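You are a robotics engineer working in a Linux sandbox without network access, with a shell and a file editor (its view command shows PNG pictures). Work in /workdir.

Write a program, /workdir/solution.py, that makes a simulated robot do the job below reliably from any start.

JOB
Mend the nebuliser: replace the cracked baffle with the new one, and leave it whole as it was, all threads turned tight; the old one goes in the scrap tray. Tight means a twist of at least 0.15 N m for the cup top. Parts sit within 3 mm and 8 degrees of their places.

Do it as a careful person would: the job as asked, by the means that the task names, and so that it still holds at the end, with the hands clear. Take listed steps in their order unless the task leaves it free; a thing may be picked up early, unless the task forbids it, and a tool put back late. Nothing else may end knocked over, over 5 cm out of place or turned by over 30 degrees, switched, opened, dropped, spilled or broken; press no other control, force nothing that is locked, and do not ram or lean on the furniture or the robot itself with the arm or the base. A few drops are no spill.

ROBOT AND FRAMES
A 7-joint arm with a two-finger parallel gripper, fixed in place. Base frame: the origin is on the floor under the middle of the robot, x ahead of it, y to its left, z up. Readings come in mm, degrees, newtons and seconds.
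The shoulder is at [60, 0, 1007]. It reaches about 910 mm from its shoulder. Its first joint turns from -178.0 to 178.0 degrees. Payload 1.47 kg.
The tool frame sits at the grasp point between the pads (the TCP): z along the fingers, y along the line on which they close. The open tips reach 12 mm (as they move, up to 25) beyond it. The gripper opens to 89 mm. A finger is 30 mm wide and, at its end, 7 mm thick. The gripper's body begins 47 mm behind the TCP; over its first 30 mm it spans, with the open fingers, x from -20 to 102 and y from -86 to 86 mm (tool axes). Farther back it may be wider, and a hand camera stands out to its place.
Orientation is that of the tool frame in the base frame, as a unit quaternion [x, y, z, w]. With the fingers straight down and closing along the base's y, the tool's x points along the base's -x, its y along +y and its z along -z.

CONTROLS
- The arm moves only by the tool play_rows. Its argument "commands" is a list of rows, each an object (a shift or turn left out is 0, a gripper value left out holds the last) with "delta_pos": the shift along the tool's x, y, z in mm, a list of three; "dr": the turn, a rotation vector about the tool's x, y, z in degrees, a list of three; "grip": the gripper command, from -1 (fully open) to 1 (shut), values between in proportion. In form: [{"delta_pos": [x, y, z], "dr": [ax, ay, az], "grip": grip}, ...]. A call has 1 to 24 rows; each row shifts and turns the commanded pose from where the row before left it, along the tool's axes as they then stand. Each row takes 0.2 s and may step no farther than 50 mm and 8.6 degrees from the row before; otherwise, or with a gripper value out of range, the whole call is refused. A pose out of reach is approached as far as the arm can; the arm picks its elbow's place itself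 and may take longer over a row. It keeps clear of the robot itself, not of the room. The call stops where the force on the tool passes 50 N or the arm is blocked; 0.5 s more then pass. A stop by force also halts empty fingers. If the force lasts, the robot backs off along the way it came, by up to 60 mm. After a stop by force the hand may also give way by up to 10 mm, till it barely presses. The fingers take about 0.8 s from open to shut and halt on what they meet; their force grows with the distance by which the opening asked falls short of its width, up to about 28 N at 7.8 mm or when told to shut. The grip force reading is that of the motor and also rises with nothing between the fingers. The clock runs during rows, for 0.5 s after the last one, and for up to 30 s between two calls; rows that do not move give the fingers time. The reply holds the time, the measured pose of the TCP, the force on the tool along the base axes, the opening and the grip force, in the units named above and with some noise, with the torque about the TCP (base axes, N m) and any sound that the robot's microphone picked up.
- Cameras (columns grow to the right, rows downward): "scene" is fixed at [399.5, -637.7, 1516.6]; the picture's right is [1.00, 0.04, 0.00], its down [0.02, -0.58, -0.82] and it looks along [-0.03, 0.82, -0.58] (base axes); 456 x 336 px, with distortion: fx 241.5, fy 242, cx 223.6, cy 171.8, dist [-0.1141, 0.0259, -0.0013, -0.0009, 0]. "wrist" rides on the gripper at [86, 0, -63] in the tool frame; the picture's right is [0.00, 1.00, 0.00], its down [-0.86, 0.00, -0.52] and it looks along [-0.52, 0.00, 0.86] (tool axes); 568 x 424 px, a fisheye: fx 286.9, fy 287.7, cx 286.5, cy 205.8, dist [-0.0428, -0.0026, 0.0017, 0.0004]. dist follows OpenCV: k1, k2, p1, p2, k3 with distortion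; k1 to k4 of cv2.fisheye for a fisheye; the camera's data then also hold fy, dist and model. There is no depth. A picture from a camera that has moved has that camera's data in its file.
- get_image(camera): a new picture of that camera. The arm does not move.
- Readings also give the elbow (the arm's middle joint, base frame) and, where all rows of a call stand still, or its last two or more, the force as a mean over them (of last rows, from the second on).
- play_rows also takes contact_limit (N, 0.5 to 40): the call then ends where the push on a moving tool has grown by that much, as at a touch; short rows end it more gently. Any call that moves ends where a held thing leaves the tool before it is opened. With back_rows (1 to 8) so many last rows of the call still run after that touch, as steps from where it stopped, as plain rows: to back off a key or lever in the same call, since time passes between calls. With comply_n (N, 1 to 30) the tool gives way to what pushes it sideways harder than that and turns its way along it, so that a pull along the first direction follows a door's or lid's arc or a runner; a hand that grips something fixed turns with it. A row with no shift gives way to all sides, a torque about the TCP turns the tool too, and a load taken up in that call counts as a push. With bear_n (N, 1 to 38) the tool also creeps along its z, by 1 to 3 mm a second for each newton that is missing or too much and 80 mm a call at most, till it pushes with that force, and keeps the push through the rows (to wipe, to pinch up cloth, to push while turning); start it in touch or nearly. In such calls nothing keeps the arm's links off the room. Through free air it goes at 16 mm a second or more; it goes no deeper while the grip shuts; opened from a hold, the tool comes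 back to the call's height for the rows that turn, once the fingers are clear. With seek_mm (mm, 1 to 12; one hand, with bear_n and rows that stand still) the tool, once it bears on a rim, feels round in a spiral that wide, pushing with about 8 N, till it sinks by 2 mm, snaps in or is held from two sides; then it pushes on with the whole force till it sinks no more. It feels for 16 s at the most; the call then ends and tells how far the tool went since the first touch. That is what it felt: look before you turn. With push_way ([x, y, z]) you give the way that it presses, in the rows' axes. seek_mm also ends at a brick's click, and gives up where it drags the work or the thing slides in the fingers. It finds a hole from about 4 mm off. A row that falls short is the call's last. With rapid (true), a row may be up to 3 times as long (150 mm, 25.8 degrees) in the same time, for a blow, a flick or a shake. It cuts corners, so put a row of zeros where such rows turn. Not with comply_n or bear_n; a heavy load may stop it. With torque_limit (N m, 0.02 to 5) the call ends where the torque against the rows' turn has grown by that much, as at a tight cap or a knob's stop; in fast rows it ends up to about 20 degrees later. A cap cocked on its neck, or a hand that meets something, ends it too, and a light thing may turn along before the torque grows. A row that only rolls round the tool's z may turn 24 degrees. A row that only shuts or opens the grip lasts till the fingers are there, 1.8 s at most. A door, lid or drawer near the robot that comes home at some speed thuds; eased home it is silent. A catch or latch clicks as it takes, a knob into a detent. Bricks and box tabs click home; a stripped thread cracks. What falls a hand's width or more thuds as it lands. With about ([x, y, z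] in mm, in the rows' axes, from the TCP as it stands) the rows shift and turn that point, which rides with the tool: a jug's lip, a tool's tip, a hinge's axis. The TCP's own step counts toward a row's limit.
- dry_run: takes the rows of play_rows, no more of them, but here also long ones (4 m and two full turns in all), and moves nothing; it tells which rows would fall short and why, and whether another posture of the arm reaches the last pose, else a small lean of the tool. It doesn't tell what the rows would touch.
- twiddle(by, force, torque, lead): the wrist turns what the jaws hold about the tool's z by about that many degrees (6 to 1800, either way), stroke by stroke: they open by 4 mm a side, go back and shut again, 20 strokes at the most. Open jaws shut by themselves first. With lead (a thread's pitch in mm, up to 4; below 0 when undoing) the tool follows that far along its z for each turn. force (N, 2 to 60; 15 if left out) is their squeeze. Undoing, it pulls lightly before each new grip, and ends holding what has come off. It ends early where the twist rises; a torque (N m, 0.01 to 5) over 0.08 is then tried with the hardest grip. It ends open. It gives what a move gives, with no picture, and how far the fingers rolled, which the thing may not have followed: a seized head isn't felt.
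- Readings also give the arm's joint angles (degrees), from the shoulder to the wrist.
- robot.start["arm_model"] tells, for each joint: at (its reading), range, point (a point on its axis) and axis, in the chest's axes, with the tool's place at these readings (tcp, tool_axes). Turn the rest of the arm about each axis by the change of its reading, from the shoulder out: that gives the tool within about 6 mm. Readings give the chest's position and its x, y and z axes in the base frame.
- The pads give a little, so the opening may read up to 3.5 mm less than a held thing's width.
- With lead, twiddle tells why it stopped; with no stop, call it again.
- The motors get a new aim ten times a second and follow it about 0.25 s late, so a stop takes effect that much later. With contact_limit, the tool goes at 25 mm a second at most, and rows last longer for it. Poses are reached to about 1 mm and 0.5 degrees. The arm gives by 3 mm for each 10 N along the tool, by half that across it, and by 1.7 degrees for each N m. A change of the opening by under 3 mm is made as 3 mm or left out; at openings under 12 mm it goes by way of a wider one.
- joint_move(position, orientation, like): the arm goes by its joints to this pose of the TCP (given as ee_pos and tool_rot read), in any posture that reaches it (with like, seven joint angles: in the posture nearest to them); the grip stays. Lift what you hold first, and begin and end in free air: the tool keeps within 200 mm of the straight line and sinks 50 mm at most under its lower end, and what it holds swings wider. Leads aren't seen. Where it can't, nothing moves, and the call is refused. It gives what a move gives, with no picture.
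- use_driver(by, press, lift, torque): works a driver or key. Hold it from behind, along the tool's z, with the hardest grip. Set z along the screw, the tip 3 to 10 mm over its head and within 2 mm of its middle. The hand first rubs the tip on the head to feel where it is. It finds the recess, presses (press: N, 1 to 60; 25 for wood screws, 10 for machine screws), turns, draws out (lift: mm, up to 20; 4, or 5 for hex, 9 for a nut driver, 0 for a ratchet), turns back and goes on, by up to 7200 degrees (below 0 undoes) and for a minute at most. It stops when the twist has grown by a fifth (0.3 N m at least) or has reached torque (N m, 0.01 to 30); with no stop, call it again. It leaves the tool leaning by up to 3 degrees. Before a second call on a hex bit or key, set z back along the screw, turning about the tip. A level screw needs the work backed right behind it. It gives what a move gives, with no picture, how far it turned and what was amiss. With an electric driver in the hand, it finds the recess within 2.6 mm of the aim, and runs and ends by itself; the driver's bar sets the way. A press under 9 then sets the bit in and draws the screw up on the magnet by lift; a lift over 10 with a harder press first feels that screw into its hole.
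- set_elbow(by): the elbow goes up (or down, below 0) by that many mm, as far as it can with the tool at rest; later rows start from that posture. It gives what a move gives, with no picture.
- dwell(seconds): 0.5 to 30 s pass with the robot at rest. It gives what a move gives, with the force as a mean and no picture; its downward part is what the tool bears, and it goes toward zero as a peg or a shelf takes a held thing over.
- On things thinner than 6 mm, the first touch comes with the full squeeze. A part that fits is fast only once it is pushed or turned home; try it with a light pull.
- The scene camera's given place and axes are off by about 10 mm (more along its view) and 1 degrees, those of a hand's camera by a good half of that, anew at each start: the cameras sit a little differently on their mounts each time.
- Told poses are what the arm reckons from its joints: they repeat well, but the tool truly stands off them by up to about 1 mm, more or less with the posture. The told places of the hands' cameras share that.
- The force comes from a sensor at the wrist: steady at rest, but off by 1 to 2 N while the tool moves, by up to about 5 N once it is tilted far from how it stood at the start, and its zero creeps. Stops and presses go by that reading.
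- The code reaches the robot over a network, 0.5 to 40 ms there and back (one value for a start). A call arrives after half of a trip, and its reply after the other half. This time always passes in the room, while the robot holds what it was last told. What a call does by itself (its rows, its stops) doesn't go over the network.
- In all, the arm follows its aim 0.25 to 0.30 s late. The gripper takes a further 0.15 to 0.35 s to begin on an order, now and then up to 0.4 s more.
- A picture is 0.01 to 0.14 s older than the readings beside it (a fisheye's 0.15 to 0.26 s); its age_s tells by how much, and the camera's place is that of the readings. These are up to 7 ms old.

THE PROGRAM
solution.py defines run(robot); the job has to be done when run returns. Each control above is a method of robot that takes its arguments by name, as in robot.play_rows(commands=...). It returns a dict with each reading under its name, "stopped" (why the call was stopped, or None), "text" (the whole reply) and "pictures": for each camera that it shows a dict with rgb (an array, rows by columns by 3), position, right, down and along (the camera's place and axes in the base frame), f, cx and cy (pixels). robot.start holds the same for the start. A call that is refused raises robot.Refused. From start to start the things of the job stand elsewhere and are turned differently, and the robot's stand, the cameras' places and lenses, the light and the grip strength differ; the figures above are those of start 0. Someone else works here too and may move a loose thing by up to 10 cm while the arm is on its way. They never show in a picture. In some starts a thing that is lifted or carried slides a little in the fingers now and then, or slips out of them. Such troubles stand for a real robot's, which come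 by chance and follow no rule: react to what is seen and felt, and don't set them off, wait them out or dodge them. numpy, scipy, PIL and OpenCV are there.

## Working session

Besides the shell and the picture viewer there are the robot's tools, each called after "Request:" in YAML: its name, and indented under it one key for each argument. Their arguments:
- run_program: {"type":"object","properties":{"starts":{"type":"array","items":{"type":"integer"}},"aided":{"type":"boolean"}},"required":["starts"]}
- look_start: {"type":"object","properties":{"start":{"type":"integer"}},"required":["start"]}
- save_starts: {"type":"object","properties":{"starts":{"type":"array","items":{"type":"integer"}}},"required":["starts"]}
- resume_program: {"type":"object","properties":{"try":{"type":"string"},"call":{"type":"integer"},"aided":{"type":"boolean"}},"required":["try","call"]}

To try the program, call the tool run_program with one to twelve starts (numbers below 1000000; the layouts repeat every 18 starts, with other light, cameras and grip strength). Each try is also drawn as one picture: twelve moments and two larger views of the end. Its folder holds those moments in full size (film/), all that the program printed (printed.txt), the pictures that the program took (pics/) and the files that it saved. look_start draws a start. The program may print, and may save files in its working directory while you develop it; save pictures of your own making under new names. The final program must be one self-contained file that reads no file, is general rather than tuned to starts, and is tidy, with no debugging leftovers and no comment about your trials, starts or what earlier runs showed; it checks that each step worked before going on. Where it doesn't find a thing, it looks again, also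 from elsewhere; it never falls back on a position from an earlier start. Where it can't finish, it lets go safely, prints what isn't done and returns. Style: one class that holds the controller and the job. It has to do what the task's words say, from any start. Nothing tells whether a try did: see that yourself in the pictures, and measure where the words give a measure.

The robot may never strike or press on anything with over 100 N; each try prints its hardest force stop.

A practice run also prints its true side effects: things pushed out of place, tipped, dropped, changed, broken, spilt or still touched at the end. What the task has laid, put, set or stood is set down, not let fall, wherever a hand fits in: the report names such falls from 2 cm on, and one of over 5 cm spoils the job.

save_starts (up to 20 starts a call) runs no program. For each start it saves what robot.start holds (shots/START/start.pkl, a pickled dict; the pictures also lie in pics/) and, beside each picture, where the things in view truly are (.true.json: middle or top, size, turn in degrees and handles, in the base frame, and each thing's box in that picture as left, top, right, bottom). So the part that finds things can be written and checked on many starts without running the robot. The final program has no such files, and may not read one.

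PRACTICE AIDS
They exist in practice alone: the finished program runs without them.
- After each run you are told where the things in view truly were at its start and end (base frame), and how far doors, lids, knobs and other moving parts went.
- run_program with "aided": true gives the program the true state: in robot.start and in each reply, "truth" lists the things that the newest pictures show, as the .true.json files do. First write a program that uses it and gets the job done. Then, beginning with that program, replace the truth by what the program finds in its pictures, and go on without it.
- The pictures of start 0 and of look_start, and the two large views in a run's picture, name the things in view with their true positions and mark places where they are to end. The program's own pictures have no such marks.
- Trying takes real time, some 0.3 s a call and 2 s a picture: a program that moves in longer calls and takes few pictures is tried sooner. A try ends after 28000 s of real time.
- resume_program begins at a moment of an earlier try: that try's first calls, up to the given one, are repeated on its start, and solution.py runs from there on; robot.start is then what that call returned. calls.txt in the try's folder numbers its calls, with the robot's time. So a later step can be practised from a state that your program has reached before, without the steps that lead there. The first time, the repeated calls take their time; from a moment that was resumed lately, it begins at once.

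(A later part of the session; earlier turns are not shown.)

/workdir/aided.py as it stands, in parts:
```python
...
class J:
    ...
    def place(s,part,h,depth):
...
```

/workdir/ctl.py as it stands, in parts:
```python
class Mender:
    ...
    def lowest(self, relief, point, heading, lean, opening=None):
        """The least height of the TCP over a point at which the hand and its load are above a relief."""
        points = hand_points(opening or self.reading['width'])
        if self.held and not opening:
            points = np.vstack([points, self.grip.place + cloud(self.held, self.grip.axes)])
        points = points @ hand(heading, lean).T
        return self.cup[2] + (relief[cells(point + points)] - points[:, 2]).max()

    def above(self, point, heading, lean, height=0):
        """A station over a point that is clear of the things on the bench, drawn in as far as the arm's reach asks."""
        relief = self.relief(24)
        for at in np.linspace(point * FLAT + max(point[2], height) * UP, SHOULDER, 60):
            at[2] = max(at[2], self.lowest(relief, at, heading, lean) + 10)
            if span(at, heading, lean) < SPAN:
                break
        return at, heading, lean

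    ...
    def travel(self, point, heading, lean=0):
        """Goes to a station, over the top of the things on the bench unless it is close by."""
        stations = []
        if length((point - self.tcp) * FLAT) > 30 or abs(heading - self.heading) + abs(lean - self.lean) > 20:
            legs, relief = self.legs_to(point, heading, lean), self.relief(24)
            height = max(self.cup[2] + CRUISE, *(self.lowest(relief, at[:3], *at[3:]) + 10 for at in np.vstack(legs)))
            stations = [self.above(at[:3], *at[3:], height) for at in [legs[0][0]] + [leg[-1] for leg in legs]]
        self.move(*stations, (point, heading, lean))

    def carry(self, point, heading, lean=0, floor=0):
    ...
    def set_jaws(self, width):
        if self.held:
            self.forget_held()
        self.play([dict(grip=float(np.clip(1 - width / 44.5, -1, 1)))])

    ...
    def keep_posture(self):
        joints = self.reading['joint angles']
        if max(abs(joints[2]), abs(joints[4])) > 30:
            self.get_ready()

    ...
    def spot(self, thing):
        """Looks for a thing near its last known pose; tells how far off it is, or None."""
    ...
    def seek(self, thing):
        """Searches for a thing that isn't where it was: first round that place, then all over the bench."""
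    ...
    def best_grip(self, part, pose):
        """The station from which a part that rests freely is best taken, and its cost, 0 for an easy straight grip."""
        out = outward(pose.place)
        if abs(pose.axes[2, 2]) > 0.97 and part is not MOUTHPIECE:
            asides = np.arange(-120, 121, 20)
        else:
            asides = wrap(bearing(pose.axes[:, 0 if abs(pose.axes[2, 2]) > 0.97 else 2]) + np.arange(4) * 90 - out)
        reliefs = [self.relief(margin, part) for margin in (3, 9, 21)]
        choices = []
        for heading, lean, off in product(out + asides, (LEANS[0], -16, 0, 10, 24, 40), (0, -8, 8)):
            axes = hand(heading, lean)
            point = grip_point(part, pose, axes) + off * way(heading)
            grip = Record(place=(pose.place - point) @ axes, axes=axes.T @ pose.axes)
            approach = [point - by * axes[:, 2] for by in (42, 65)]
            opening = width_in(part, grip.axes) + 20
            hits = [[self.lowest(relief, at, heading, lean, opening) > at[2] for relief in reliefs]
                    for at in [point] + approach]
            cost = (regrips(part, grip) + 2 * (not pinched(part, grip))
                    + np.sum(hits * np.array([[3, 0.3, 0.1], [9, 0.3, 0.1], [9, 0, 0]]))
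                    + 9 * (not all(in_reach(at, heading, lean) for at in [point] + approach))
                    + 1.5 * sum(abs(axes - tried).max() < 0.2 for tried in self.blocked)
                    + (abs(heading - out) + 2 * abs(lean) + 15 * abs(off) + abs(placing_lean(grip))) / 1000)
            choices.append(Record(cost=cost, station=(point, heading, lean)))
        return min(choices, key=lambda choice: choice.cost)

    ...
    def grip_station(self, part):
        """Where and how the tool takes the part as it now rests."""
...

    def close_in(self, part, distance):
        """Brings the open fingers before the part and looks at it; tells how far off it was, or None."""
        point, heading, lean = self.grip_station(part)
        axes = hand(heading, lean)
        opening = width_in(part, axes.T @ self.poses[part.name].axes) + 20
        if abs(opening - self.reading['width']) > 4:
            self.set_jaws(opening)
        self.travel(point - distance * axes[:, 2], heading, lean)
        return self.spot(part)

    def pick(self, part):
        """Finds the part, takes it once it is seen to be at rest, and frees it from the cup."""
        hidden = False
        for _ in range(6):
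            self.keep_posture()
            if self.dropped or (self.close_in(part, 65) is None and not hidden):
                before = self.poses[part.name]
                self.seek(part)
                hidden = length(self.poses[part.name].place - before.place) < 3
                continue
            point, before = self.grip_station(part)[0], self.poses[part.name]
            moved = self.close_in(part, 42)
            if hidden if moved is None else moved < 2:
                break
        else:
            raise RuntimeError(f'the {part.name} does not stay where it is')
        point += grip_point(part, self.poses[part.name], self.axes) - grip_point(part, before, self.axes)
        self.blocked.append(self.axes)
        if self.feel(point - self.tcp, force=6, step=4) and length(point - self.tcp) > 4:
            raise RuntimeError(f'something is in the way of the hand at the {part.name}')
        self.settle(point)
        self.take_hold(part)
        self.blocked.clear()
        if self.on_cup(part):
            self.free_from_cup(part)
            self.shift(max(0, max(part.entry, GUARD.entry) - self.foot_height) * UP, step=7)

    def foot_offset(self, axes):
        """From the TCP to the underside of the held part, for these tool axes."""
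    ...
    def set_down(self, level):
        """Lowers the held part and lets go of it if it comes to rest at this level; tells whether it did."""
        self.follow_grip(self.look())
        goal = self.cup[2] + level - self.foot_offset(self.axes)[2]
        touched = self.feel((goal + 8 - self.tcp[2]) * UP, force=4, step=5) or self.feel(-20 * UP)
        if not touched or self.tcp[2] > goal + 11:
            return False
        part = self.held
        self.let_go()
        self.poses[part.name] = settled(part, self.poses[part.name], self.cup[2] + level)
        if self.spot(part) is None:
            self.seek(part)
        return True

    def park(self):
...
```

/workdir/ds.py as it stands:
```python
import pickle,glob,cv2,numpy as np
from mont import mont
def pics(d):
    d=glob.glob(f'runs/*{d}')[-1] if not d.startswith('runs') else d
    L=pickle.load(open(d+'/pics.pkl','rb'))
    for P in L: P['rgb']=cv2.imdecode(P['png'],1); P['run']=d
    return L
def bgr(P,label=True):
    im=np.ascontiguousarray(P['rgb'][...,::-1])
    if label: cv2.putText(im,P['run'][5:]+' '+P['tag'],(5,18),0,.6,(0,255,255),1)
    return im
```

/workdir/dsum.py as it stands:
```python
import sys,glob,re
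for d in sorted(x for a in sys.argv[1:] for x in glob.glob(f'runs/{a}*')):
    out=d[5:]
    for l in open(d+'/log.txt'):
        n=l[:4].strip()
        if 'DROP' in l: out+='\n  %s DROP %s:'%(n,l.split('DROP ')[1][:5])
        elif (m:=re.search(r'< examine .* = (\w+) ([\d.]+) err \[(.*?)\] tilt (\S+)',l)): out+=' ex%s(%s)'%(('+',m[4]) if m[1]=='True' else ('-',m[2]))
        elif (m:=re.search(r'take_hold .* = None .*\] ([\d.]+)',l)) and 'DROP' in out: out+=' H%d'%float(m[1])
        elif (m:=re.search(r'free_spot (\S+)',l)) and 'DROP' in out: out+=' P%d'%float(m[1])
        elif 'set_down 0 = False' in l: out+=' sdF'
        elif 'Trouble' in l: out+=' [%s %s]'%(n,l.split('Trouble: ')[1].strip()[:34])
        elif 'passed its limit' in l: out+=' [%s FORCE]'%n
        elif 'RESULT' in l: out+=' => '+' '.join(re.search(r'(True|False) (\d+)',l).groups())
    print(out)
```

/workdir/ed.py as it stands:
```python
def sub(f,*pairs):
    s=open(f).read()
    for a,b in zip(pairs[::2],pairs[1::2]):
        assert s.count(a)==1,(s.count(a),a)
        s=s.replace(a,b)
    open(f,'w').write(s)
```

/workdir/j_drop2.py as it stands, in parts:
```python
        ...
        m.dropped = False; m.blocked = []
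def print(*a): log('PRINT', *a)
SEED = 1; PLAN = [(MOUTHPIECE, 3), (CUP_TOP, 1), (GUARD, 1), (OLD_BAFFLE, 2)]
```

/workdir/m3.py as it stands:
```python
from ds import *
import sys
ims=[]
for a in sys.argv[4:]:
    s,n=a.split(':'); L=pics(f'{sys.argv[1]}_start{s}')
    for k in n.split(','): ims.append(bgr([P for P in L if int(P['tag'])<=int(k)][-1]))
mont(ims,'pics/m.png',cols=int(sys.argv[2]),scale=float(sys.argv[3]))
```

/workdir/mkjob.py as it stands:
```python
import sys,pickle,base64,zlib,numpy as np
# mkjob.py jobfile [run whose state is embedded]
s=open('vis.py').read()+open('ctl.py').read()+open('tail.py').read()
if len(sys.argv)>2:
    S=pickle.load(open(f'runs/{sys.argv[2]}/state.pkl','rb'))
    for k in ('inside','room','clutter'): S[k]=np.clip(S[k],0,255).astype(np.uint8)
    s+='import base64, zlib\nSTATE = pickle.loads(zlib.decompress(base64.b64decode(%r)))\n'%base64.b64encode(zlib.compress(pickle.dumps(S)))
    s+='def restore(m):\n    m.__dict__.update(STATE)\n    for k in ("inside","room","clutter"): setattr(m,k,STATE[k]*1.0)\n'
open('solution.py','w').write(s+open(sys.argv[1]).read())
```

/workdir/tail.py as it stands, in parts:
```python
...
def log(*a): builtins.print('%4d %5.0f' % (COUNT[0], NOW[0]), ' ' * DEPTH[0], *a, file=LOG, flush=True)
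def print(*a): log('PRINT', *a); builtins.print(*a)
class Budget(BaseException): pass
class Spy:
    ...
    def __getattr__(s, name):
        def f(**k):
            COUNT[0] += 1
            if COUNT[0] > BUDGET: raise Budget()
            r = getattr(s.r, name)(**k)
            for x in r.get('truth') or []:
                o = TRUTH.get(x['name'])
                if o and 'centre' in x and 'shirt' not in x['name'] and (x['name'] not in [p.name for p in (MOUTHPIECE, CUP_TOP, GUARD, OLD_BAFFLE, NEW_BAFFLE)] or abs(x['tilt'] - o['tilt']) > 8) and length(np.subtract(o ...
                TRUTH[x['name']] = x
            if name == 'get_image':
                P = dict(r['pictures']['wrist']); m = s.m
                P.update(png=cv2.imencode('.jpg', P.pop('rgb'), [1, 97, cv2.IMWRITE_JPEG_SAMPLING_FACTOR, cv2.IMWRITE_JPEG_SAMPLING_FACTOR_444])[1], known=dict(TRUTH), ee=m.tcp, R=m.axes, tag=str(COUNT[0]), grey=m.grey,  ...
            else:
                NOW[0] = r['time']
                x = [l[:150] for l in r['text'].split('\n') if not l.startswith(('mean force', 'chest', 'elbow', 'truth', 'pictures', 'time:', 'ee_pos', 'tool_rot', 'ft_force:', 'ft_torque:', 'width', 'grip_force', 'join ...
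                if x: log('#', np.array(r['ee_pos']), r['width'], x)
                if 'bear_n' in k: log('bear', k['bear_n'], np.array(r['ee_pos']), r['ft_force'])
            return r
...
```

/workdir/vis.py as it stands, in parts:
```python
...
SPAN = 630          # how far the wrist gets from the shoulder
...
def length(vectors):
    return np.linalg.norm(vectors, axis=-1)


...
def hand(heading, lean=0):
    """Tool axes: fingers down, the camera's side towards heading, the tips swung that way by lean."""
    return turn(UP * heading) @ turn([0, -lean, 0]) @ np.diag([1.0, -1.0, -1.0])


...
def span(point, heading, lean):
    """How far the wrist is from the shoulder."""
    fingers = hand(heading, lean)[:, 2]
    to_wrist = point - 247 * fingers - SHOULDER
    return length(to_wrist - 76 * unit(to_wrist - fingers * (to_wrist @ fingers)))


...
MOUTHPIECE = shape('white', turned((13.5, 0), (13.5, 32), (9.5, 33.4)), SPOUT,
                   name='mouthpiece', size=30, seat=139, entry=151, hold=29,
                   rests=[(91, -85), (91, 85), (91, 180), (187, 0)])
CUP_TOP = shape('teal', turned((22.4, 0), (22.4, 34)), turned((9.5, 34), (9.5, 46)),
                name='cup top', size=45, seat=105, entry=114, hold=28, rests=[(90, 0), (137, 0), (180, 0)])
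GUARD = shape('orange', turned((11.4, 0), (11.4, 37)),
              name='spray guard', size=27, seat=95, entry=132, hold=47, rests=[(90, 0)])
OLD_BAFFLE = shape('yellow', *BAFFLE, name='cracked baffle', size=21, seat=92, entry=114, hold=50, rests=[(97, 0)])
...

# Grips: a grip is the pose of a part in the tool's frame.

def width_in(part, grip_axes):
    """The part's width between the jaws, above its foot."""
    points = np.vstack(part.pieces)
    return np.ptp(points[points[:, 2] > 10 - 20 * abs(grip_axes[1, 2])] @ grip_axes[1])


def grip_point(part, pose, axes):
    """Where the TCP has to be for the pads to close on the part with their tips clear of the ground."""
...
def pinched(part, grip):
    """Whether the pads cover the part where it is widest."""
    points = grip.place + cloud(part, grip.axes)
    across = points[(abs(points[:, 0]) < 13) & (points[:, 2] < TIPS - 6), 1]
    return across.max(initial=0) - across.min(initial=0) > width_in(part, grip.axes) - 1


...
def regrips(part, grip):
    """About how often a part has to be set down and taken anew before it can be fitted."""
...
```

```bash
cd /workdir && for x in "60 178 206" "62 334 343" "56 54 66" "59 88 118" "64 412 424" "62 130 138"; do set -- $x; echo == $1; awk -v a=$2 -v b=$3 '$1>=a && $1<=b' runs/027_start$1/log.txt | grep -v -E "> pick|> park|> seek" | uniq | cut -c1-175; done
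```

```text
== 60
 178   376   MOVED mouthpiece [457.0, 84.0, 826.0] [484.0, 293.0, 772.0] 44.0 35
 178   376   MOVED scrap tray [528.0, 141.0, 841.0] [456.0, 373.0, 809.0] 36.0 57
 179   382   MOVED mouthpiece [484.0, 293.0, 772.0] [490.0, 298.0, 774.0] 42.0 5
 179   382   MOVED scrap tray [456.0, 373.0, 809.0] [443.0, 364.0, 818.0] 159.0 90
 179   383   > set_down 0 [ 60  43 -27 148  -7 -66  21]
 180   383    < follow_grip view = None [-19.2 -11.8  28.9] m=0.56 err [-1.6  1.5 -1.8] tilt 5/2 yaw 2
 181   383    MOVED scrap tray [443.0, 364.0, 818.0] [443.0, 364.0, 814.0] 165.0 90
 182   384    MOVED scrap tray [443.0, 364.0, 814.0] [443.0, 364.0, 810.0] -145.0 90
 185   389    < spot mouthpiece = 2.1 at [480.5 305.8 739.7] m=0.95 err [ 0.6 -0.8  0.5] tilt 0/0 yaw -1 last 0.95
 185   389   < set_down 0 = True 
 185   389   < grip_station mouthpiece = [[480.5 305.8 768.7],133.2,0] 
 189   398   < spot mouthpiece = None at [480.5 305.8 739.7] m=0.95 err [ 0.6 -0.8  0.5] tilt 0/0 yaw -1 last 0.53
 189   398    > get_ready [ -2  25  40 114 -22  48 -82]
 195   408    < guesses mouthpiece [view,view] [480.5 305.8 739.7] . = [[492.  294.  767.7],[480.  429.  747.7],[450.   33.  827.7]] 
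 198   414     MOVED scrap tray [443.0, 364.0, 810.0] [447.0, 366.0, 810.0] 32.0 90
 199   417     < guesses mouthpiece [view,view] [492.  294.  767.7] . = [[471.  264.  757.7]] 
 199   417    < examine mouthpiece [492.  294.  767.7] = False 0.44 err [-0.4  0.2  0.5] tilt 0/0 yaw -1
 200   417     MOVED scrap tray [447.0, 366.0, 810.0] [450.0, 367.0, 811.0] 34.0 87
 200   428     # [435.6 317.3 935. ] 47.3 ['stopped in row 3: the held thing left the tool; the commanded pose is now the measured one']
 201   430  PRINT Trouble: the arm was stopped on its way.
 202   432  > get_ready [  8 -13  32 132   6  41   2]
 204   435   < grip_station mouthpiece = [[480.5 305.8 768.7],133.2,0] 
 205   435   MOVED scrap tray [447.0, 365.0, 810.0] [442.0, 361.0, 812.0] -142.0 96
 205   440   # [481.2 310.4 849.4] 63.3 ['stopped in row 23: the force on the tool passed its limit at 51 N (the readings are from after the stop); the commanded pose is now t
 206   442  PRINT Trouble: the arm was stopped on its way.
== 62
 337   646    < spot cracked baffle = 0.8 at [ 661.5 -166.6  751.7] m=1.00 err [ 146.2  -58.3 -102.7] tilt 0/97 last 1.00
 337   646   < set_down 0 = True 
 337   646   < grip_station cracked baffle = [[ 668.9 -136.4  770.9],76.3,-33] 
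 339   650   # [ 659.4 -162.5  948.3] 33.8 ['out of reach, approached as far as the arm can: row 10 (row 10: the arm is stretched; short by 3.0 mm and 7.0 degrees)']
 339   650  PRINT Trouble: the arm fell short of a pose.
 340   650  # [ 658.5 -163.2  949.8] 33.8 ['out of reach, approached as far as the arm can: row 1 (row 1: the arm is stretched; short by 4.0 mm and 0.0 degrees)']
 340   650   < grip_station cracked baffle = [[ 668.9 -136.4  770.9],76.3,-33] 
 341   652   # [ 639.9 -150.   951.3] 33.8 ['out of reach, approached as far as the arm can: row 4 (row 4: the arm is stretched; short by 4.0 mm and 7.0 degrees)']
 341   652  PRINT Trouble: the arm fell short of a pose.
 341   652   < grip_station cracked baffle = [[ 668.9 -136.4  770.9],76.3,-33] 
 342   654   # [ 620.5 -135.4  952.2] 33.8 ['out of reach, approached as far as the arm can: row 4 (row 4: the arm is stretched; short by 3.0 mm and 3.0 degrees)']
 342   654  PRINT Trouble: the arm fell short of a pose.
 342   654  RESULT cracked baffle False 27 [520.0, -89.0, 852.0] 0
 342   654  END [('loan nebuliser', [527.0, -55.0, 797.0], -100.0, 0), ('cup top', [506.0, 120.0, 763.0], 90.0, 0), ('mouthpiece', [512.0, -158.0, 757.0], -84.0, 173)]
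== 56
  55   103     < guesses mouthpiece [view,view] [ 438.  -327.   768.5] . = [[ 438.  -327.   768.5],[ 456.  -369.   748.5]] 
  55   103    < examine mouthpiece [ 438.  -327.   768.5] = True 0.78 err [ 0.9 -0.8  0.4] tilt 173/173 yaw 178
  55   103   < grip_station mouthpiece = [[ 448.  -335.8  768.3],8.5,-33] 
  58   111   < spot mouthpiece = 2.2 at [ 435.6 -323.7  775.6] m=0.65 err [-1.3 -0.8  0.4] tilt 173/173 yaw 175 last 0.63
  58   111   < grip_station mouthpiece = [[ 445.9 -336.4  768.3],4.5,-33] 
  60   113   < spot mouthpiece = 4.1 at [ 430.4 -323.2  775.6] m=0.65 err [-5.1 -0.2  0.4] tilt 173/173 yaw 180 last 0.65
  60   113   < grip_station mouthpiece = [[ 441.9 -334.9  768.3],9.8,-33] 
  62   114   < spot mouthpiece = 4.4 at [ 436.3 -323.5  775.6] m=0.68 err [-1.1 -0.6  0.4] tilt 173/173 yaw 172 last 0.56
  62   114   < grip_station mouthpiece = [[ 446.2 -336.5  768.3],2.5,-33] 
  64   116   < spot mouthpiece = 4.2 at [ 430.7 -323.1  775.6] m=0.61 err [-4.9 -0.   0.4] tilt 173/173 yaw 180 last 0.61
  64   116   < grip_station mouthpiece = [[ 442.1 -334.8  768.3],9.6,-33] 
  66   118   < spot mouthpiece = 4.9 at [ 436.8 -323.2  775.6] m=0.65 err [-0.1 -0.3  0.4] tilt 173/173 yaw 174 last 0.64
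  66   118   < grip_station mouthpiece = [[ 447.  -335.9  768.3],4.4,-33] 
== 59
  88   156     < guesses mouthpiece [view,view] [525.  -90.  757.7] . = [[525.  -87.  757.7]] 
  88   156    < examine mouthpiece [525.  -90.  757.7] = True 0.58 err [-0.5  0.2  0.4] tilt 92/91 yaw 122
  88   156   < grip_station mouthpiece = [[ 530.8 -103.9  767.8],-104.1,-33] 
  90   171   < spot mouthpiece = 2.7 at [528.4 -68.1 753.8] m=0.94 err [0.5 2.7 0.4] tilt 92/91 yaw 120 last 0.94
  90   171   < grip_station mouthpiece = [[ 531.4 -101.4  767.8],-105.7,-33] 
  92   173   < spot mouthpiece = 1.7 at [529.3 -67.4 753.8] m=0.83 err [1.9 3.5 0.4] tilt 92/91 yaw 122 last 0.83
  97   179   < take_hold mouthpiece = None [-18.   11.9  28. ] 50.1
  97   179   < free_spot 58.1 = [[576.  -42.  739.7],-4.7] 
  98   179   MOVED mouthpiece [535.0, -94.0, 753.0] [578.0, -42.0, 753.0] 108.0 50
  98   183   # [560.9 -39.9 794.2] 38.4 ['stopped in row 15: the held thing left the tool; the commanded pose is now the measured one']
  98   183  PRINT Trouble: the mouthpiece left the fingers.
 104   192    < guesses mouthpiece [view,view] [542.  -50.3 739.7] . = [[573.  -42.  757.7],[636.   84.  837.7],[654.    0.  807.7]] 
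 108   201     < guesses mouthpiece [view,view] [573.  -42.  757.7] . = [[573.  -42.  757.7]] 
 108   201    < examine mouthpiece [573.  -42.  757.7] = True 1.00 err [-0.4  0.   0.9] tilt 50/51 yaw 18
 108   201   < grip_station mouthpiece = [[572.4 -41.2 780.8],3.8,0] 
 110   215   < spot mouthpiece = 0.1 at [555.7 -46.9 749.9] m=1.00 err [-0.4 -0.1  0.9] tilt 50/51 yaw 18 last 1.00
 110   215   < grip_station mouthpiece = [[572.4 -41.3 780.8],3.6,0] 
 112   216   < spot mouthpiece = 0.3 at [555.9 -46.6 749.9] m=1.00 err [-0.2  0.1  0.9] tilt 50/51 yaw 18 last 1.00
 118   224  PRINT Trouble: the fingers missed the mouthpiece.
== 64
 415   782     < guesses cracked baffle [view,view] [489.  -42.  747.6] . = [[489.  -42.  747.6]] 
 415   782    < examine cracked baffle [489.  -42.  747.6] = True 0.90 err [-0.3 -0.3  0.3] tilt 96/97
 415   782   > get_ready [ 34  -4 -33 142  -5  34  11]
 417   788   < grip_station cracked baffle = [[493.1 -40.3 768.4],-53.6,24] 
 420   793   < spot cracked baffle = 0.1 at [476.8 -51.  751.7] m=1.00 err [-0.2 -0.2  0.3] tilt 96/97 last 1.00
 420   793   < grip_station cracked baffle = [[493.2 -40.3 768.4],-53.8,24] 
 422   794   < spot cracked baffle = 1.1 at [476.7 -49.9 751.7] m=0.98 err [-0.2  0.8  0.3] tilt 96/97 last 0.98
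 423   796  PRINT Trouble: something is in the way of the hand at the cracked baffle.
 424   799  > get_ready [-15  -2  18 148 -45  27  96]
== 62
 132   259     < guesses mouthpiece [view,view] [ 507.  -159.   747.6] . = [[ 504.  -159.   757.6],[ 543.  -132.   837.6],[ 492.  -126.   797.6]] 
 132   259    < examine mouthpiece [ 507.  -159.   747.6] = True 0.85 err [0.1 0.2 0.9] tilt 173/173 yaw 179
 132   259   < grip_station mouthpiece = [[ 516.8 -170.1  768.8],-81.8,-33] 
 135   267   < spot mouthpiece = 1.0 at [ 502.1 -164.1  776. ] m=0.85 err [ 0.  -0.2  0.9] tilt 173/173 yaw -177 last 0.85
 135   267   < grip_station mouthpiece = [[ 517.2 -170.4  768.8],-78.3,-33] 
 137   268   < spot mouthpiece = 0.8 at [ 502.4 -165.   776. ] m=0.77 err [ 0.3 -1.   0.9] tilt 173/173 yaw -177 last 0.77
 138   271  PRINT Trouble: something is in the way of the hand at the mouthpiece.
```

```bash
cd /workdir && python m3.py 027 4 .75 60:184,190,194,200 56:59 59:107,113 64:423 62:138 58:52,100,190
```

```text
(no output)
```

View /workdir/pics/m.png

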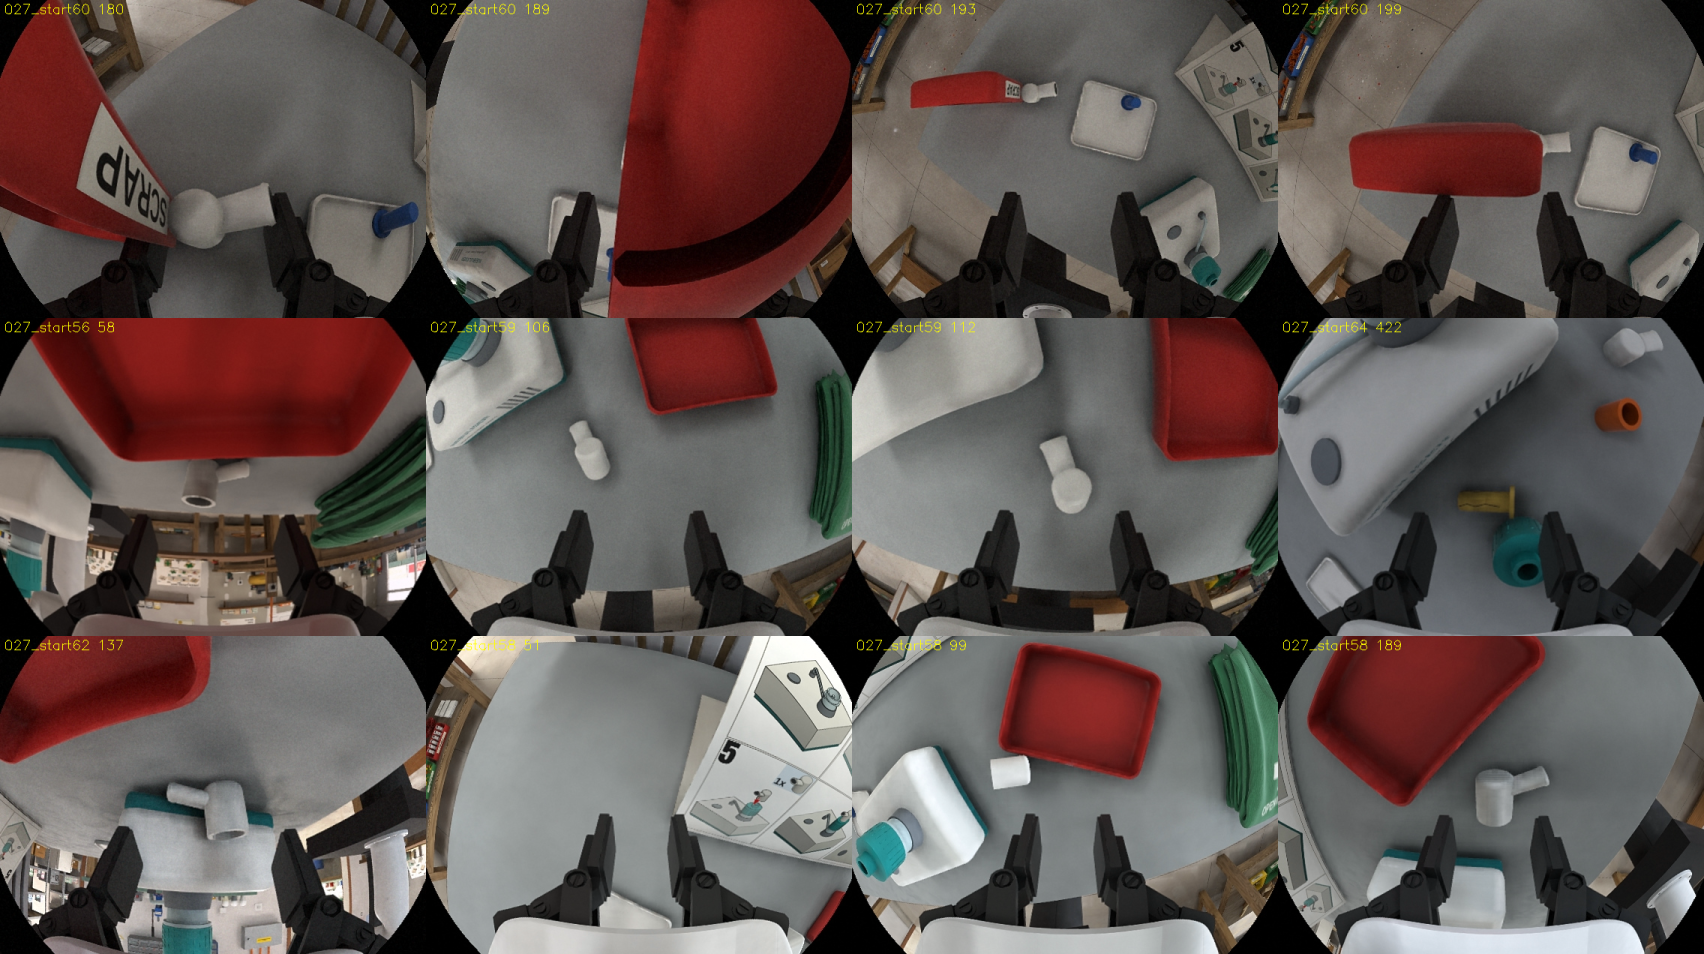

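```bash
cd /workdir && python - <<'E'
from ed import sub
sub('vis.py','rests=[(91, -85), (91, 85), (91, 180), (187, 0)])','rests=[(51, 0), (91, -85), (91, 85), (91, 180), (108, 0), (187, 0)])',
'''# Grips: a grip''','''def plumb(pose):
    return pose.axes[2, 2] > 0.99


# Grips: a grip''')
s=open('ctl.py').read()
a=s.index("    def close_in(self"); b=s.index("        self.blocked.append(self.axes)")
s=s[:a]+'''    def close_in(self, part, distance):
        """Brings the open fingers before the part; tells where the TCP has to go from there."""
        point, heading, lean = self.grip_station(part)
        axes = hand(heading, lean)
        opening = width_in(part, axes.T @ self.poses[part.name].axes) + 20
        if abs(opening - self.reading['width']) > 4:
            self.set_jaws(opening)
        self.travel(point - distance * axes[:, 2], heading, lean)
        return point

    def line_up(self, part):
        """Finds the part and closes in till it is seen to be at rest; tells where the TCP has to go.

        A fallen part, or one that is hidden from where the hand comes, is taken as it was seen from above.
        """
        lost = self.dropped
        for _ in range(6):
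            self.keep_posture()
            if lost:
                before = self.poses[part.name]
                self.seek(part)
                self.keep_posture()
                if not plumb(self.poses[part.name]) or length(self.poses[part.name].place - before.place) < 3:
                    return self.close_in(part, 65)
            self.close_in(part, 65)
            moved = self.spot(part)
            if moved is not None:
                point, before = self.close_in(part, 42), self.poses[part.name]
                moved = self.spot(part)
            lost = moved is None
            if not lost and moved < 2:
                return point + grip_point(part, self.poses[part.name], self.axes) - grip_point(part, before, self.axes)
        raise RuntimeError(f'the {part.name} does not stay where it is')

    def pick(self, part):
        """Takes the part and frees it from the cup."""
        point = self.line_up(part)
'''+s[b:]
open('ctl.py','w').write(s)
sub('ctl.py','''        if self.spot(part) is None:
            self.seek(part)
        return True
''','''        self.dropped = not plumb(self.poses[part.name])
        if not self.dropped and self.spot(part) is None:
            self.seek(part)
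        return True
''',
'''            cost = (regrips(part, grip) + 2 * (not pinched(part, grip))
                    + np.sum(hits * np.array([[3, 0.3, 0.1], [9, 0.3, 0.1], [9, 0, 0]]))
''','''            caught = pose.place[2] < self.cup[2] + CUP_TOP.seat and any(
                self.lowest(reliefs[0], point, heading, lean, opening * share) > point[2] for share in (0.2, 0.5))
            cost = (regrips(part, grip) + 2 * (not pinched(part, grip)) + 5 * caught
                    + np.sum(hits * np.array([[4, 1.1, 0.1], [9, 1.1, 0.1], [9, 0, 0]]))
''',
'''            stations = [self.above(at[:3], *at[3:], height) for at in [legs[0][0]] + [leg[-1] for leg in legs]]
''','''            stations = [self.above(at[:3], *at[3:], height)
                        for at in np.vstack([legs[0][0]] + [leg[:0:-16][::-1] for leg in legs])]
''',
'''            if span(at, heading, lean) < SPAN:
                break
        return at''','''            if span(at, heading, lean) < SPAN - 5:
                break
        return at''')
sub('tail.py',"                if 'bear_n' in k:","                if k.get('commands', [{}])[0].get('grip') == 1 and r['width'] > 1: WID[0] = r['width']\n                if 'bear_n' in k:",
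"def print(*a): log('PRINT', *a);","WID = [0]\ndef print(*a): log('PRINT', *a, WID);")
sub('j_drop2.py',"log('PRINT', *a)","log('PRINT', *a, WID)",'tries=3','tries=4','(MOUTHPIECE, 3), (CUP_TOP, 1), (GUARD, 1), (OLD_BAFFLE, 2)','(MOUTHPIECE, 4)')
E
python mkjob.py j_drop2.py && python -c "import solution"
```

```text
(no output)
```

Request:
run_program:
  starts: [56,58,59,60,62,66,67,69]
  aided: true

```text
start 56: the program ran to its end; ended at 231 s after 109 calls; force stops 0; side effects: none; picture: runs/028_start56/film.png
truly, at the start (base frame, mm): loan nebuliser middle [414.0, -106.0, 797.0], turned -93.0 degrees; new baffle middle [485.0, 113.0, 764.0], turned -84.0 degrees; cup top middle [413.0, -141.0, 868.0], turned -93.0 degrees; mouthpiece middle [400.0, -140.0, 898.0], turned -93.0 degrees; scrap tray inside top [552.0, -327.0, 744.0], turned -77.0 degrees; white spares tray middle [485.0, 113.0, 744.0], turned -84.0 degrees
truly, at the end (base frame, mm): loan nebuliser middle [414.0, -106.0, 797.0], turned -93.0 degrees; new baffle middle [485.0, 113.0, 764.0], turned -84.0 degrees; cup top middle [412.0, -141.0, 868.0], turned -93.0 degrees; mouthpiece middle [428.0, -298.0, 752.0], turned 75.0 degrees; scrap tray inside top [552.0, -327.0, 744.0], turned -77.0 degrees; scrap tray middle [552.0, -327.0, 755.0], turned -77.0 degrees; green t-shirt middle [447.0, -563.0, 792.0], its own corners (two of the hem, then the upper outer ends) [[557.0, -538.0, 795.0], [554.0, -614.0, 789.0], [475.0, -630.0, 791.0], [478.0, -501.0, 792.0]], the middle of its top edge [559.0, -561.0, 791.0], 28% lying open; folded green t-shirt middle [466.0, -560.0, 771.0], turned -89.0 degrees; folded green t-shirt middle [465.0, -568.0, 750.0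], turned -91.0 degrees; white spares tray middle [485.0, 113.0, 744.0], turned -84.0 degrees; nebuliser leaflet middle [784.0, -34.0, 873.0], turned -94.0 degrees

start 58: the program ran to its end; ended at 1218 s after 428 calls; force stops 0; side effects: none; picture: runs/028_start58/film.png
truly, at the start (base frame, mm): loan nebuliser middle [507.0, 30.0, 797.0], turned -78.0 degrees; new baffle middle [561.0, 261.0, 764.0], turned 92.0 degrees; cup top middle [514.0, -4.0, 868.0], turned -78.0 degrees; mouthpiece middle [502.0, -7.0, 898.0], turned -78.0 degrees; scrap tray inside top [569.0, -209.0, 744.0], turned -118.0 degrees; scrap tray middle [569.0, -209.0, 755.0], turned -118.0 degrees
truly, at the end (base frame, mm): loan nebuliser middle [507.0, 30.0, 797.0], turned -79.0 degrees; cup top middle [514.0, -4.0, 868.0], turned -79.0 degrees; mouthpiece middle [449.0, -147.0, 752.0], turned 7.0 degrees; scrap tray inside top [569.0, -209.0, 744.0], turned -118.0 degrees; scrap tray middle [569.0, -209.0, 755.0], turned -118.0 degrees; green t-shirt middle [497.0, -463.0, 792.0], its own corners (two of the hem, then the upper outer ends) [[608.0, -438.0, 795.0], [604.0, -514.0, 789.0], [525.0, -530.0, 791.0], [528.0, -401.0, 792.0]], the middle of its top edge [609.0, -461.0, 791.0], 28% lying open; folded green t-shirt middle [516.0, -460.0, 771.0], turned -89.0 degrees; folded green t-shirt middle [515.0, -468.0, 750.0], turned -91.0 degrees; nebuliser leaflet middle [791.0, -19.0, 873.0], turned -91.0 degrees; white spares tray middle [543.0, 219.0, 744.0], turned -103.0 degrees

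start 59: the program ran to its end; ended at 1188 s after 441 calls; force stops 0; side effects: none; picture: runs/028_start59/film.png
truly, at the start (base frame, mm): loan nebuliser middle [689.0, 77.0, 797.0], turned -75.0 degrees; new baffle middle [595.0, 318.0, 764.0], turned 20.0 degrees; cup top middle [698.0, 43.0, 868.0], turned -75.0 degrees; mouthpiece middle [687.0, 40.0, 898.0], turned -75.0 degrees; scrap tray inside top [668.0, -164.0, 744.0], turned -81.0 degrees; white spares tray middle [626.0, 330.0, 744.0], turned -74.0 degrees
truly, at the end (base frame, mm): loan nebuliser middle [689.0, 77.0, 797.0], turned -75.0 degrees; new baffle middle [595.0, 318.0, 764.0], turned 20.0 degrees; cup top middle [698.0, 43.0, 868.0], turned -75.0 degrees; mouthpiece middle [555.0, -4.0, 752.0], turned 57.0 degrees; scrap tray inside top [668.0, -164.0, 744.0], turned -81.0 degrees; scrap tray middle [668.0, -164.0, 755.0], turned -81.0 degrees; nebuliser leaflet middle [903.0, 55.0, 873.0], turned -90.0 degrees; white spares tray middle [626.0, 330.0, 744.0], turned -74.0 degrees; green t-shirt middle [547.0, -413.0, 792.0], its own corners (two of the hem, then the upper outer ends) [[657.0, -388.0, 795.0], [654.0, -464.0, 789.0], [575.0, -480.0, 791.0], [578.0, -351.0, 792.0]], the middle of its top edge [659.0, -411.0, 791.0], 28% lying open; folded green t-shirt middle [566.0, -410.0, 771.0], turned -89.0 degrees; folded green t-shirt middle [565.0, -418.0, 750.0], turned -91.0 degrees

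start 60: the program ran to its end; ended at 158 s after 73 calls; force stops 0; side effects: none; picture: runs/028_start60/film.png
truly, at the start (base frame, mm): loan nebuliser middle [444.0, -62.0, 797.0], turned -122.0 degrees; new baffle middle [538.0, 184.0, 764.0], turned -32.0 degrees; cup top middle [425.0, -92.0, 868.0], turned -122.0 degrees; mouthpiece middle [415.0, -85.0, 898.0], turned -122.0 degrees; scrap tray inside top [495.0, -310.0, 744.0], turned -118.0 degrees; white spares tray middle [522.0, 178.0, 744.0], turned -67.0 degrees; nebuliser leaflet middle [734.0, -64.0, 873.0], turned -93.0 degrees
truly, at the end (base frame, mm): loan nebuliser middle [443.0, -62.0, 797.0], turned -122.0 degrees; new baffle middle [538.0, 184.0, 764.0], turned -32.0 degrees; cup top middle [425.0, -91.0, 868.0], turned -122.0 degrees; mouthpiece middle [479.0, -149.0, 757.0], turned 140.0 degrees; scrap tray inside top [495.0, -310.0, 744.0], turned -118.0 degrees; nebuliser leaflet middle [734.0, -64.0, 873.0], turned -93.0 degrees; scrap tray middle [495.0, -310.0, 755.0], turned -118.0 degrees; white spares tray middle [522.0, 178.0, 744.0], turned -67.0 degrees

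start 62: the program ran to its end; ended at 1260 s after 434 calls; force stops 0; side effects: none; picture: runs/028_start62/film.png
truly, at the start (base frame, mm): loan nebuliser middle [527.0, -55.0, 797.0], turned -100.0 degrees; new baffle middle [611.0, 155.0, 764.0], turned 134.0 degrees; cup top middle [521.0, -90.0, 868.0], turned -100.0 degrees; mouthpiece middle [509.0, -87.0, 898.0], turned -100.0 degrees; scrap tray inside top [607.0, -301.0, 744.0], turned -67.0 degrees; scrap tray middle [607.0, -301.0, 755.0], turned -67.0 degrees; green t-shirt middle [547.0, -563.0, 792.0], its own corners (two of the hem, then the upper outer ends) [[657.0, -538.0, 795.0], [654.0, -614.0, 789.0], [575.0, -630.0, 791.0], [578.0, -501.0, 792.0]], the middle of its top edge [659.0, -561.0, 791.0], 28% lying open
truly, at the end (base frame, mm): loan nebuliser middle [526.0, -55.0, 797.0], turned -100.0 degrees; new baffle middle [611.0, 155.0, 764.0], turned 134.0 degrees; cup top middle [520.0, -90.0, 868.0], turned -100.0 degrees; mouthpiece middle [506.0, 140.0, 752.0], turned -40.0 degrees; scrap tray inside top [607.0, -301.0, 744.0], turned -67.0 degrees; white spares tray middle [637.0, 144.0, 744.0], turned -92.0 degrees

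start 66: the program ran to its end; ended at 592 s after 208 calls; force stops 0; side effects: none; picture: runs/028_start66/film.png
truly, at the start (base frame, mm): loan nebuliser middle [481.0, 35.0, 797.0], turned -88.0 degrees; new baffle middle [512.0, 300.0, 764.0], turned -175.0 degrees; cup top middle [482.0, 0.0, 868.0], turned -88.0 degrees; mouthpiece middle [469.0, 0.0, 898.0], turned -88.0 degrees; scrap tray inside top [515.0, -214.0, 744.0], turned -119.0 degrees
truly, at the end (base frame, mm): loan nebuliser middle [480.0, 35.0, 797.0], turned -88.0 degrees; cup top middle [481.0, 0.0, 868.0], turned -88.0 degrees; mouthpiece middle [403.0, -106.0, 752.0], turned 39.0 degrees; scrap tray inside top [515.0, -214.0, 744.0], turned -119.0 degrees; scrap tray middle [515.0, -214.0, 755.0], turned -119.0 degrees; green t-shirt middle [447.0, -463.0, 792.0], its own corners (two of the hem, then the upper outer ends) [[557.0, -438.0, 795.0], [554.0, -514.0, 789.0], [475.0, -530.0, 791.0], [478.0, -401.0, 792.0]], the middle of its top edge [559.0, -461.0, 791.0], 28% lying open; folded green t-shirt middle [466.0, -460.0, 771.0], turned -89.0 degrees; folded green t-shirt middle [465.0, -468.0, 750.0], turned -91.0 degrees; nebuliser leaflet middle [747.0, 90.0, 873.0], turned -90.0 degrees

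start 67: the program ran to its end; ended at 1283 s after 451 calls; force stops 0; side effects: none; picture: runs/028_start67/film.png
truly, at the start (base frame, mm): loan nebuliser middle [492.0, 59.0, 797.0], turned -73.0 degrees; new baffle middle [563.0, 311.0, 764.0], turned -20.0 degrees; cup top middle [503.0, 25.0, 868.0], turned -73.0 degrees; mouthpiece middle [491.0, 22.0, 898.0], turned -73.0 degrees; scrap tray inside top [562.0, -172.0, 744.0], turned -65.0 degrees; white spares tray middle [553.0, 316.0, 744.0], turned -92.0 degrees; nebuliser leaflet middle [762.0, 58.0, 873.0], turned -90.0 degrees
truly, at the end (base frame, mm): loan nebuliser middle [492.0, 58.0, 797.0], turned -73.0 degrees; new baffle middle [563.0, 311.0, 764.0], turned -20.0 degrees; cup top middle [502.0, 25.0, 868.0], turned -73.0 degrees; mouthpiece middle [447.0, 227.0, 752.0], turned 118.0 degrees; scrap tray inside top [562.0, -172.0, 744.0], turned -65.0 degrees; white spares tray middle [553.0, 316.0, 744.0], turned -92.0 degrees; nebuliser leaflet middle [762.0, 58.0, 873.0], turned -90.0 degrees; scrap tray middle [562.0, -172.0, 755.0], turned -65.0 degrees

start 69: the program ran to its end; ended at 1348 s after 432 calls; force stops 0; side effects: none; picture: runs/028_start69/film.png
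truly, at the start (base frame, mm): loan nebuliser middle [539.0, -50.0, 797.0], turned -104.0 degrees; new baffle middle [538.0, 202.0, 764.0], turned -17.0 degrees; cup top middle [531.0, -84.0, 868.0], turned -104.0 degrees; mouthpiece middle [519.0, -81.0, 898.0], turned -104.0 degrees; scrap tray inside top [562.0, -300.0, 744.0], turned -99.0 degrees
truly, at the end (base frame, mm): loan nebuliser middle [539.0, -50.0, 797.0], turned -105.0 degrees; new baffle middle [538.0, 202.0, 764.0], turned -17.0 degrees; cup top middle [530.0, -84.0, 868.0], turned -105.0 degrees; mouthpiece middle [454.0, -207.0, 752.0], turned -115.0 degrees; scrap tray inside top [562.0, -300.0, 744.0], turned -99.0 degrees; scrap tray middle [562.0, -300.0, 755.0], turned -99.0 degrees; nebuliser leaflet middle [770.0, -141.0, 873.0], turned -90.0 degrees; green t-shirt middle [497.0, -563.0, 792.0], its own corners (two of the hem, then the upper outer ends) [[607.0, -538.0, 795.0], [604.0, -614.0, 789.0], [525.0, -630.0, 791.0], [528.0, -501.0, 792.0]], the middle of its top edge [609.0, -561.0, 791.0], 28% lying open; folded green t-shirt middle [516.0, -560.0, 771.0], turned -89.0 degrees; folded green t-shirt middle [515.0, -568.0, 750.0], turned -91.0 degrees; white spares tray middle [568.0, 165.0, 744.0], turned -91.0 degrees
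```

```bash
cd /workdir && python dsum.py 028; grep -h "missed" runs/028*/log.txt
```

```text
028_start56
  45 DROP mouth: ex+(173/173) H26 P50 ex+(92/91) [80 something is in the way of the han] [86 something is in the way of the han] ex+(92/91) [101 something is in the way of the han] [108 something is in the way of the han] => False 61
028_start58
  40 DROP mouth: ex-(0.18) ex+(173/173) H54 P66 ex+(92/91) H50 P1 ex+(92/91) H50 P1 ex+(92/91) H50 P1 ex+(92/91) H50 P1 [145 the mouthpiece does not sit straig] ex+(92/91) H50 P0 ex+(92/91) H50 P1 ex+(92/91) H50 P1 ex+(92/91) H50 P0 ex+(92/91) H50 P0 [239 the mouthpiece does not sit straig] ex+(92/91) H50 P0 ex+(92/91) H50 P1 ex+(92/91) H50 P0 ex+(92/91) H50 P1 ex+(92/91) H50 P1 [333 the mouthpiece does not sit straig] ex+(92/91) H50 P1 ex+(92/91) H50 P0 ex+(92/91) H50 P1 ex+(92/91) H50 P1 ex+(92/91) H50 P1 [426 the mouthpiece does not sit straig] => False 385
028_start59
  40 DROP mouth: ex+(173/173) H51 P66 ex+(92/91) H50 P1 ex+(92/91) H50 P0 ex+(92/91) H50 P1 ex+(92/91) H50 P1 [142 the mouthpiece does not sit straig] ex+(92/91) H50 P0 ex+(92/91) H50 P1 ex+(92/91) H50 P1 ex+(92/91) H50 P1 ex+(92/91) H50 P1 [240 the mouthpiece does not sit straig] ex+(92/91) H50 P1 ex+(92/91) H50 P1 ex+(92/91) H50 P0 ex+(92/91) H50 P1 ex+(92/91) H50 P0 [341 the mouthpiece does not sit straig] ex+(92/91) H50 P1 ex+(92/91) H50 P0 ex+(92/91) H50 P1 ex+(92/91) H50 P1 ex+(92/91) H50 P1 [439 the mouthpiece does not sit straig] => False 398
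028_start60
  39 DROP mouth: ex+(173/173) [58 the fingers missed the mouthpiece.] ex-(0.33) ex+(173/173) [72 the hand does not get at the mouth] [73 the hand does not get at the mouth] [73 the hand does not get at the mouth] => False 31
028_start62
  41 DROP mouth: ex+(92/91) H50 P-17 ex+(92/91) H50 P-1 ex+(92/91) H50 P-1 ex+(92/91) H50 P0 ex+(92/91) H50 P0 [146 the mouthpiece does not sit straig] ex+(92/91) H50 P-1 ex+(92/91) H50 P-1 ex+(92/91) H50 P-1 ex+(92/91) H50 P-1 ex+(92/91) H50 P0 [242 the mouthpiece does not sit straig] ex+(92/91) H50 P0 ex+(92/91) H50 P0 ex+(92/91) H50 P0 ex+(92/91) H50 P-1 ex+(92/91) H50 P0 [339 the mouthpiece does not sit straig] ex+(92/91) H50 P-1 ex+(92/91) H50 P-1 ex+(92/91) H50 P-1 ex+(92/91) H50 P0 ex+(92/91) H50 P0 [432 the mouthpiece does not sit straig] => False 390
028_start66
  41 DROP mouth: ex-(0.26) ex-(0.37) ex-(0.32) ex+(173/173) H26 P66 ex-(0.47) ex-(0.16) ex-(0.43) ex-(0.53) ex-(0.31) ex-(0.51) ex-(0.33) ex-(0.31) ex-(0.18) [139 the mouthpiece is not to be found.] ex+(92/91) H50 P1 ex+(92/91) [174 something is in the way of the han] H34 P0 ex+(92/91) [201 something is in the way of the han] [207 something is in the way of the han] => False 162
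028_start67
  45 DROP mouth: ex+(173/173) H26 P66 ex+(92/91) H50 P0 ex+(92/91) H50 P0 ex+(92/91) H50 P1 ex+(92/91) H50 P0 [151 the mouthpiece does not sit straig] ex+(92/91) H50 P1 ex+(92/91) H50 P0 ex+(92/91) H50 P1 ex+(92/91) H50 P0 ex+(92/91) H50 P1 [249 the mouthpiece does not sit straig] ex+(92/91) H50 P1 ex+(92/91) H50 P0 ex+(92/91) H50 P1 ex+(92/91) H50 P1 ex+(92/91) H50 P1 [346 the mouthpiece does not sit straig] ex+(92/91) H50 P1 ex+(92/91) H50 P1 ex+(92/91) H50 P0 ex+(92/91) H50 P0 ex+(92/91) H50 P0 [449 the mouthpiece does not sit straig] => False 403
028_start69
  40 DROP mouth: ex+(92/91) H50 P-1 ex+(92/91) H50 P0 ex+(92/91) H50 P0 ex+(92/91) H50 P-1 ex+(92/91) H50 P-1 [138 the mouthpiece does not sit straig] ex+(92/91) H50 P0 ex+(92/91) H50 P-1 ex+(92/91) H50 P0 ex+(92/91) H50 P0 ex+(92/91) H50 P0 [238 the mouthpiece does not sit straig] ex+(92/91) H50 P-1 ex+(92/91) H50 P-1 ex+(92/91) H50 P-1 ex+(92/91) H50 P-1 ex+(92/91) H50 P0 [335 the mouthpiece does not sit straig] ex+(92/91) H50 P-1 ex+(92/91) H50 P0 ex+(92/91) H50 P-1 ex+(92/91) H50 P-1 ex+(92/91) H50 P0 [430 the mouthpiece does not sit straig] => False 387
  58   112  PRINT Trouble: the fingers missed the mouthpiece. [27.2]
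```

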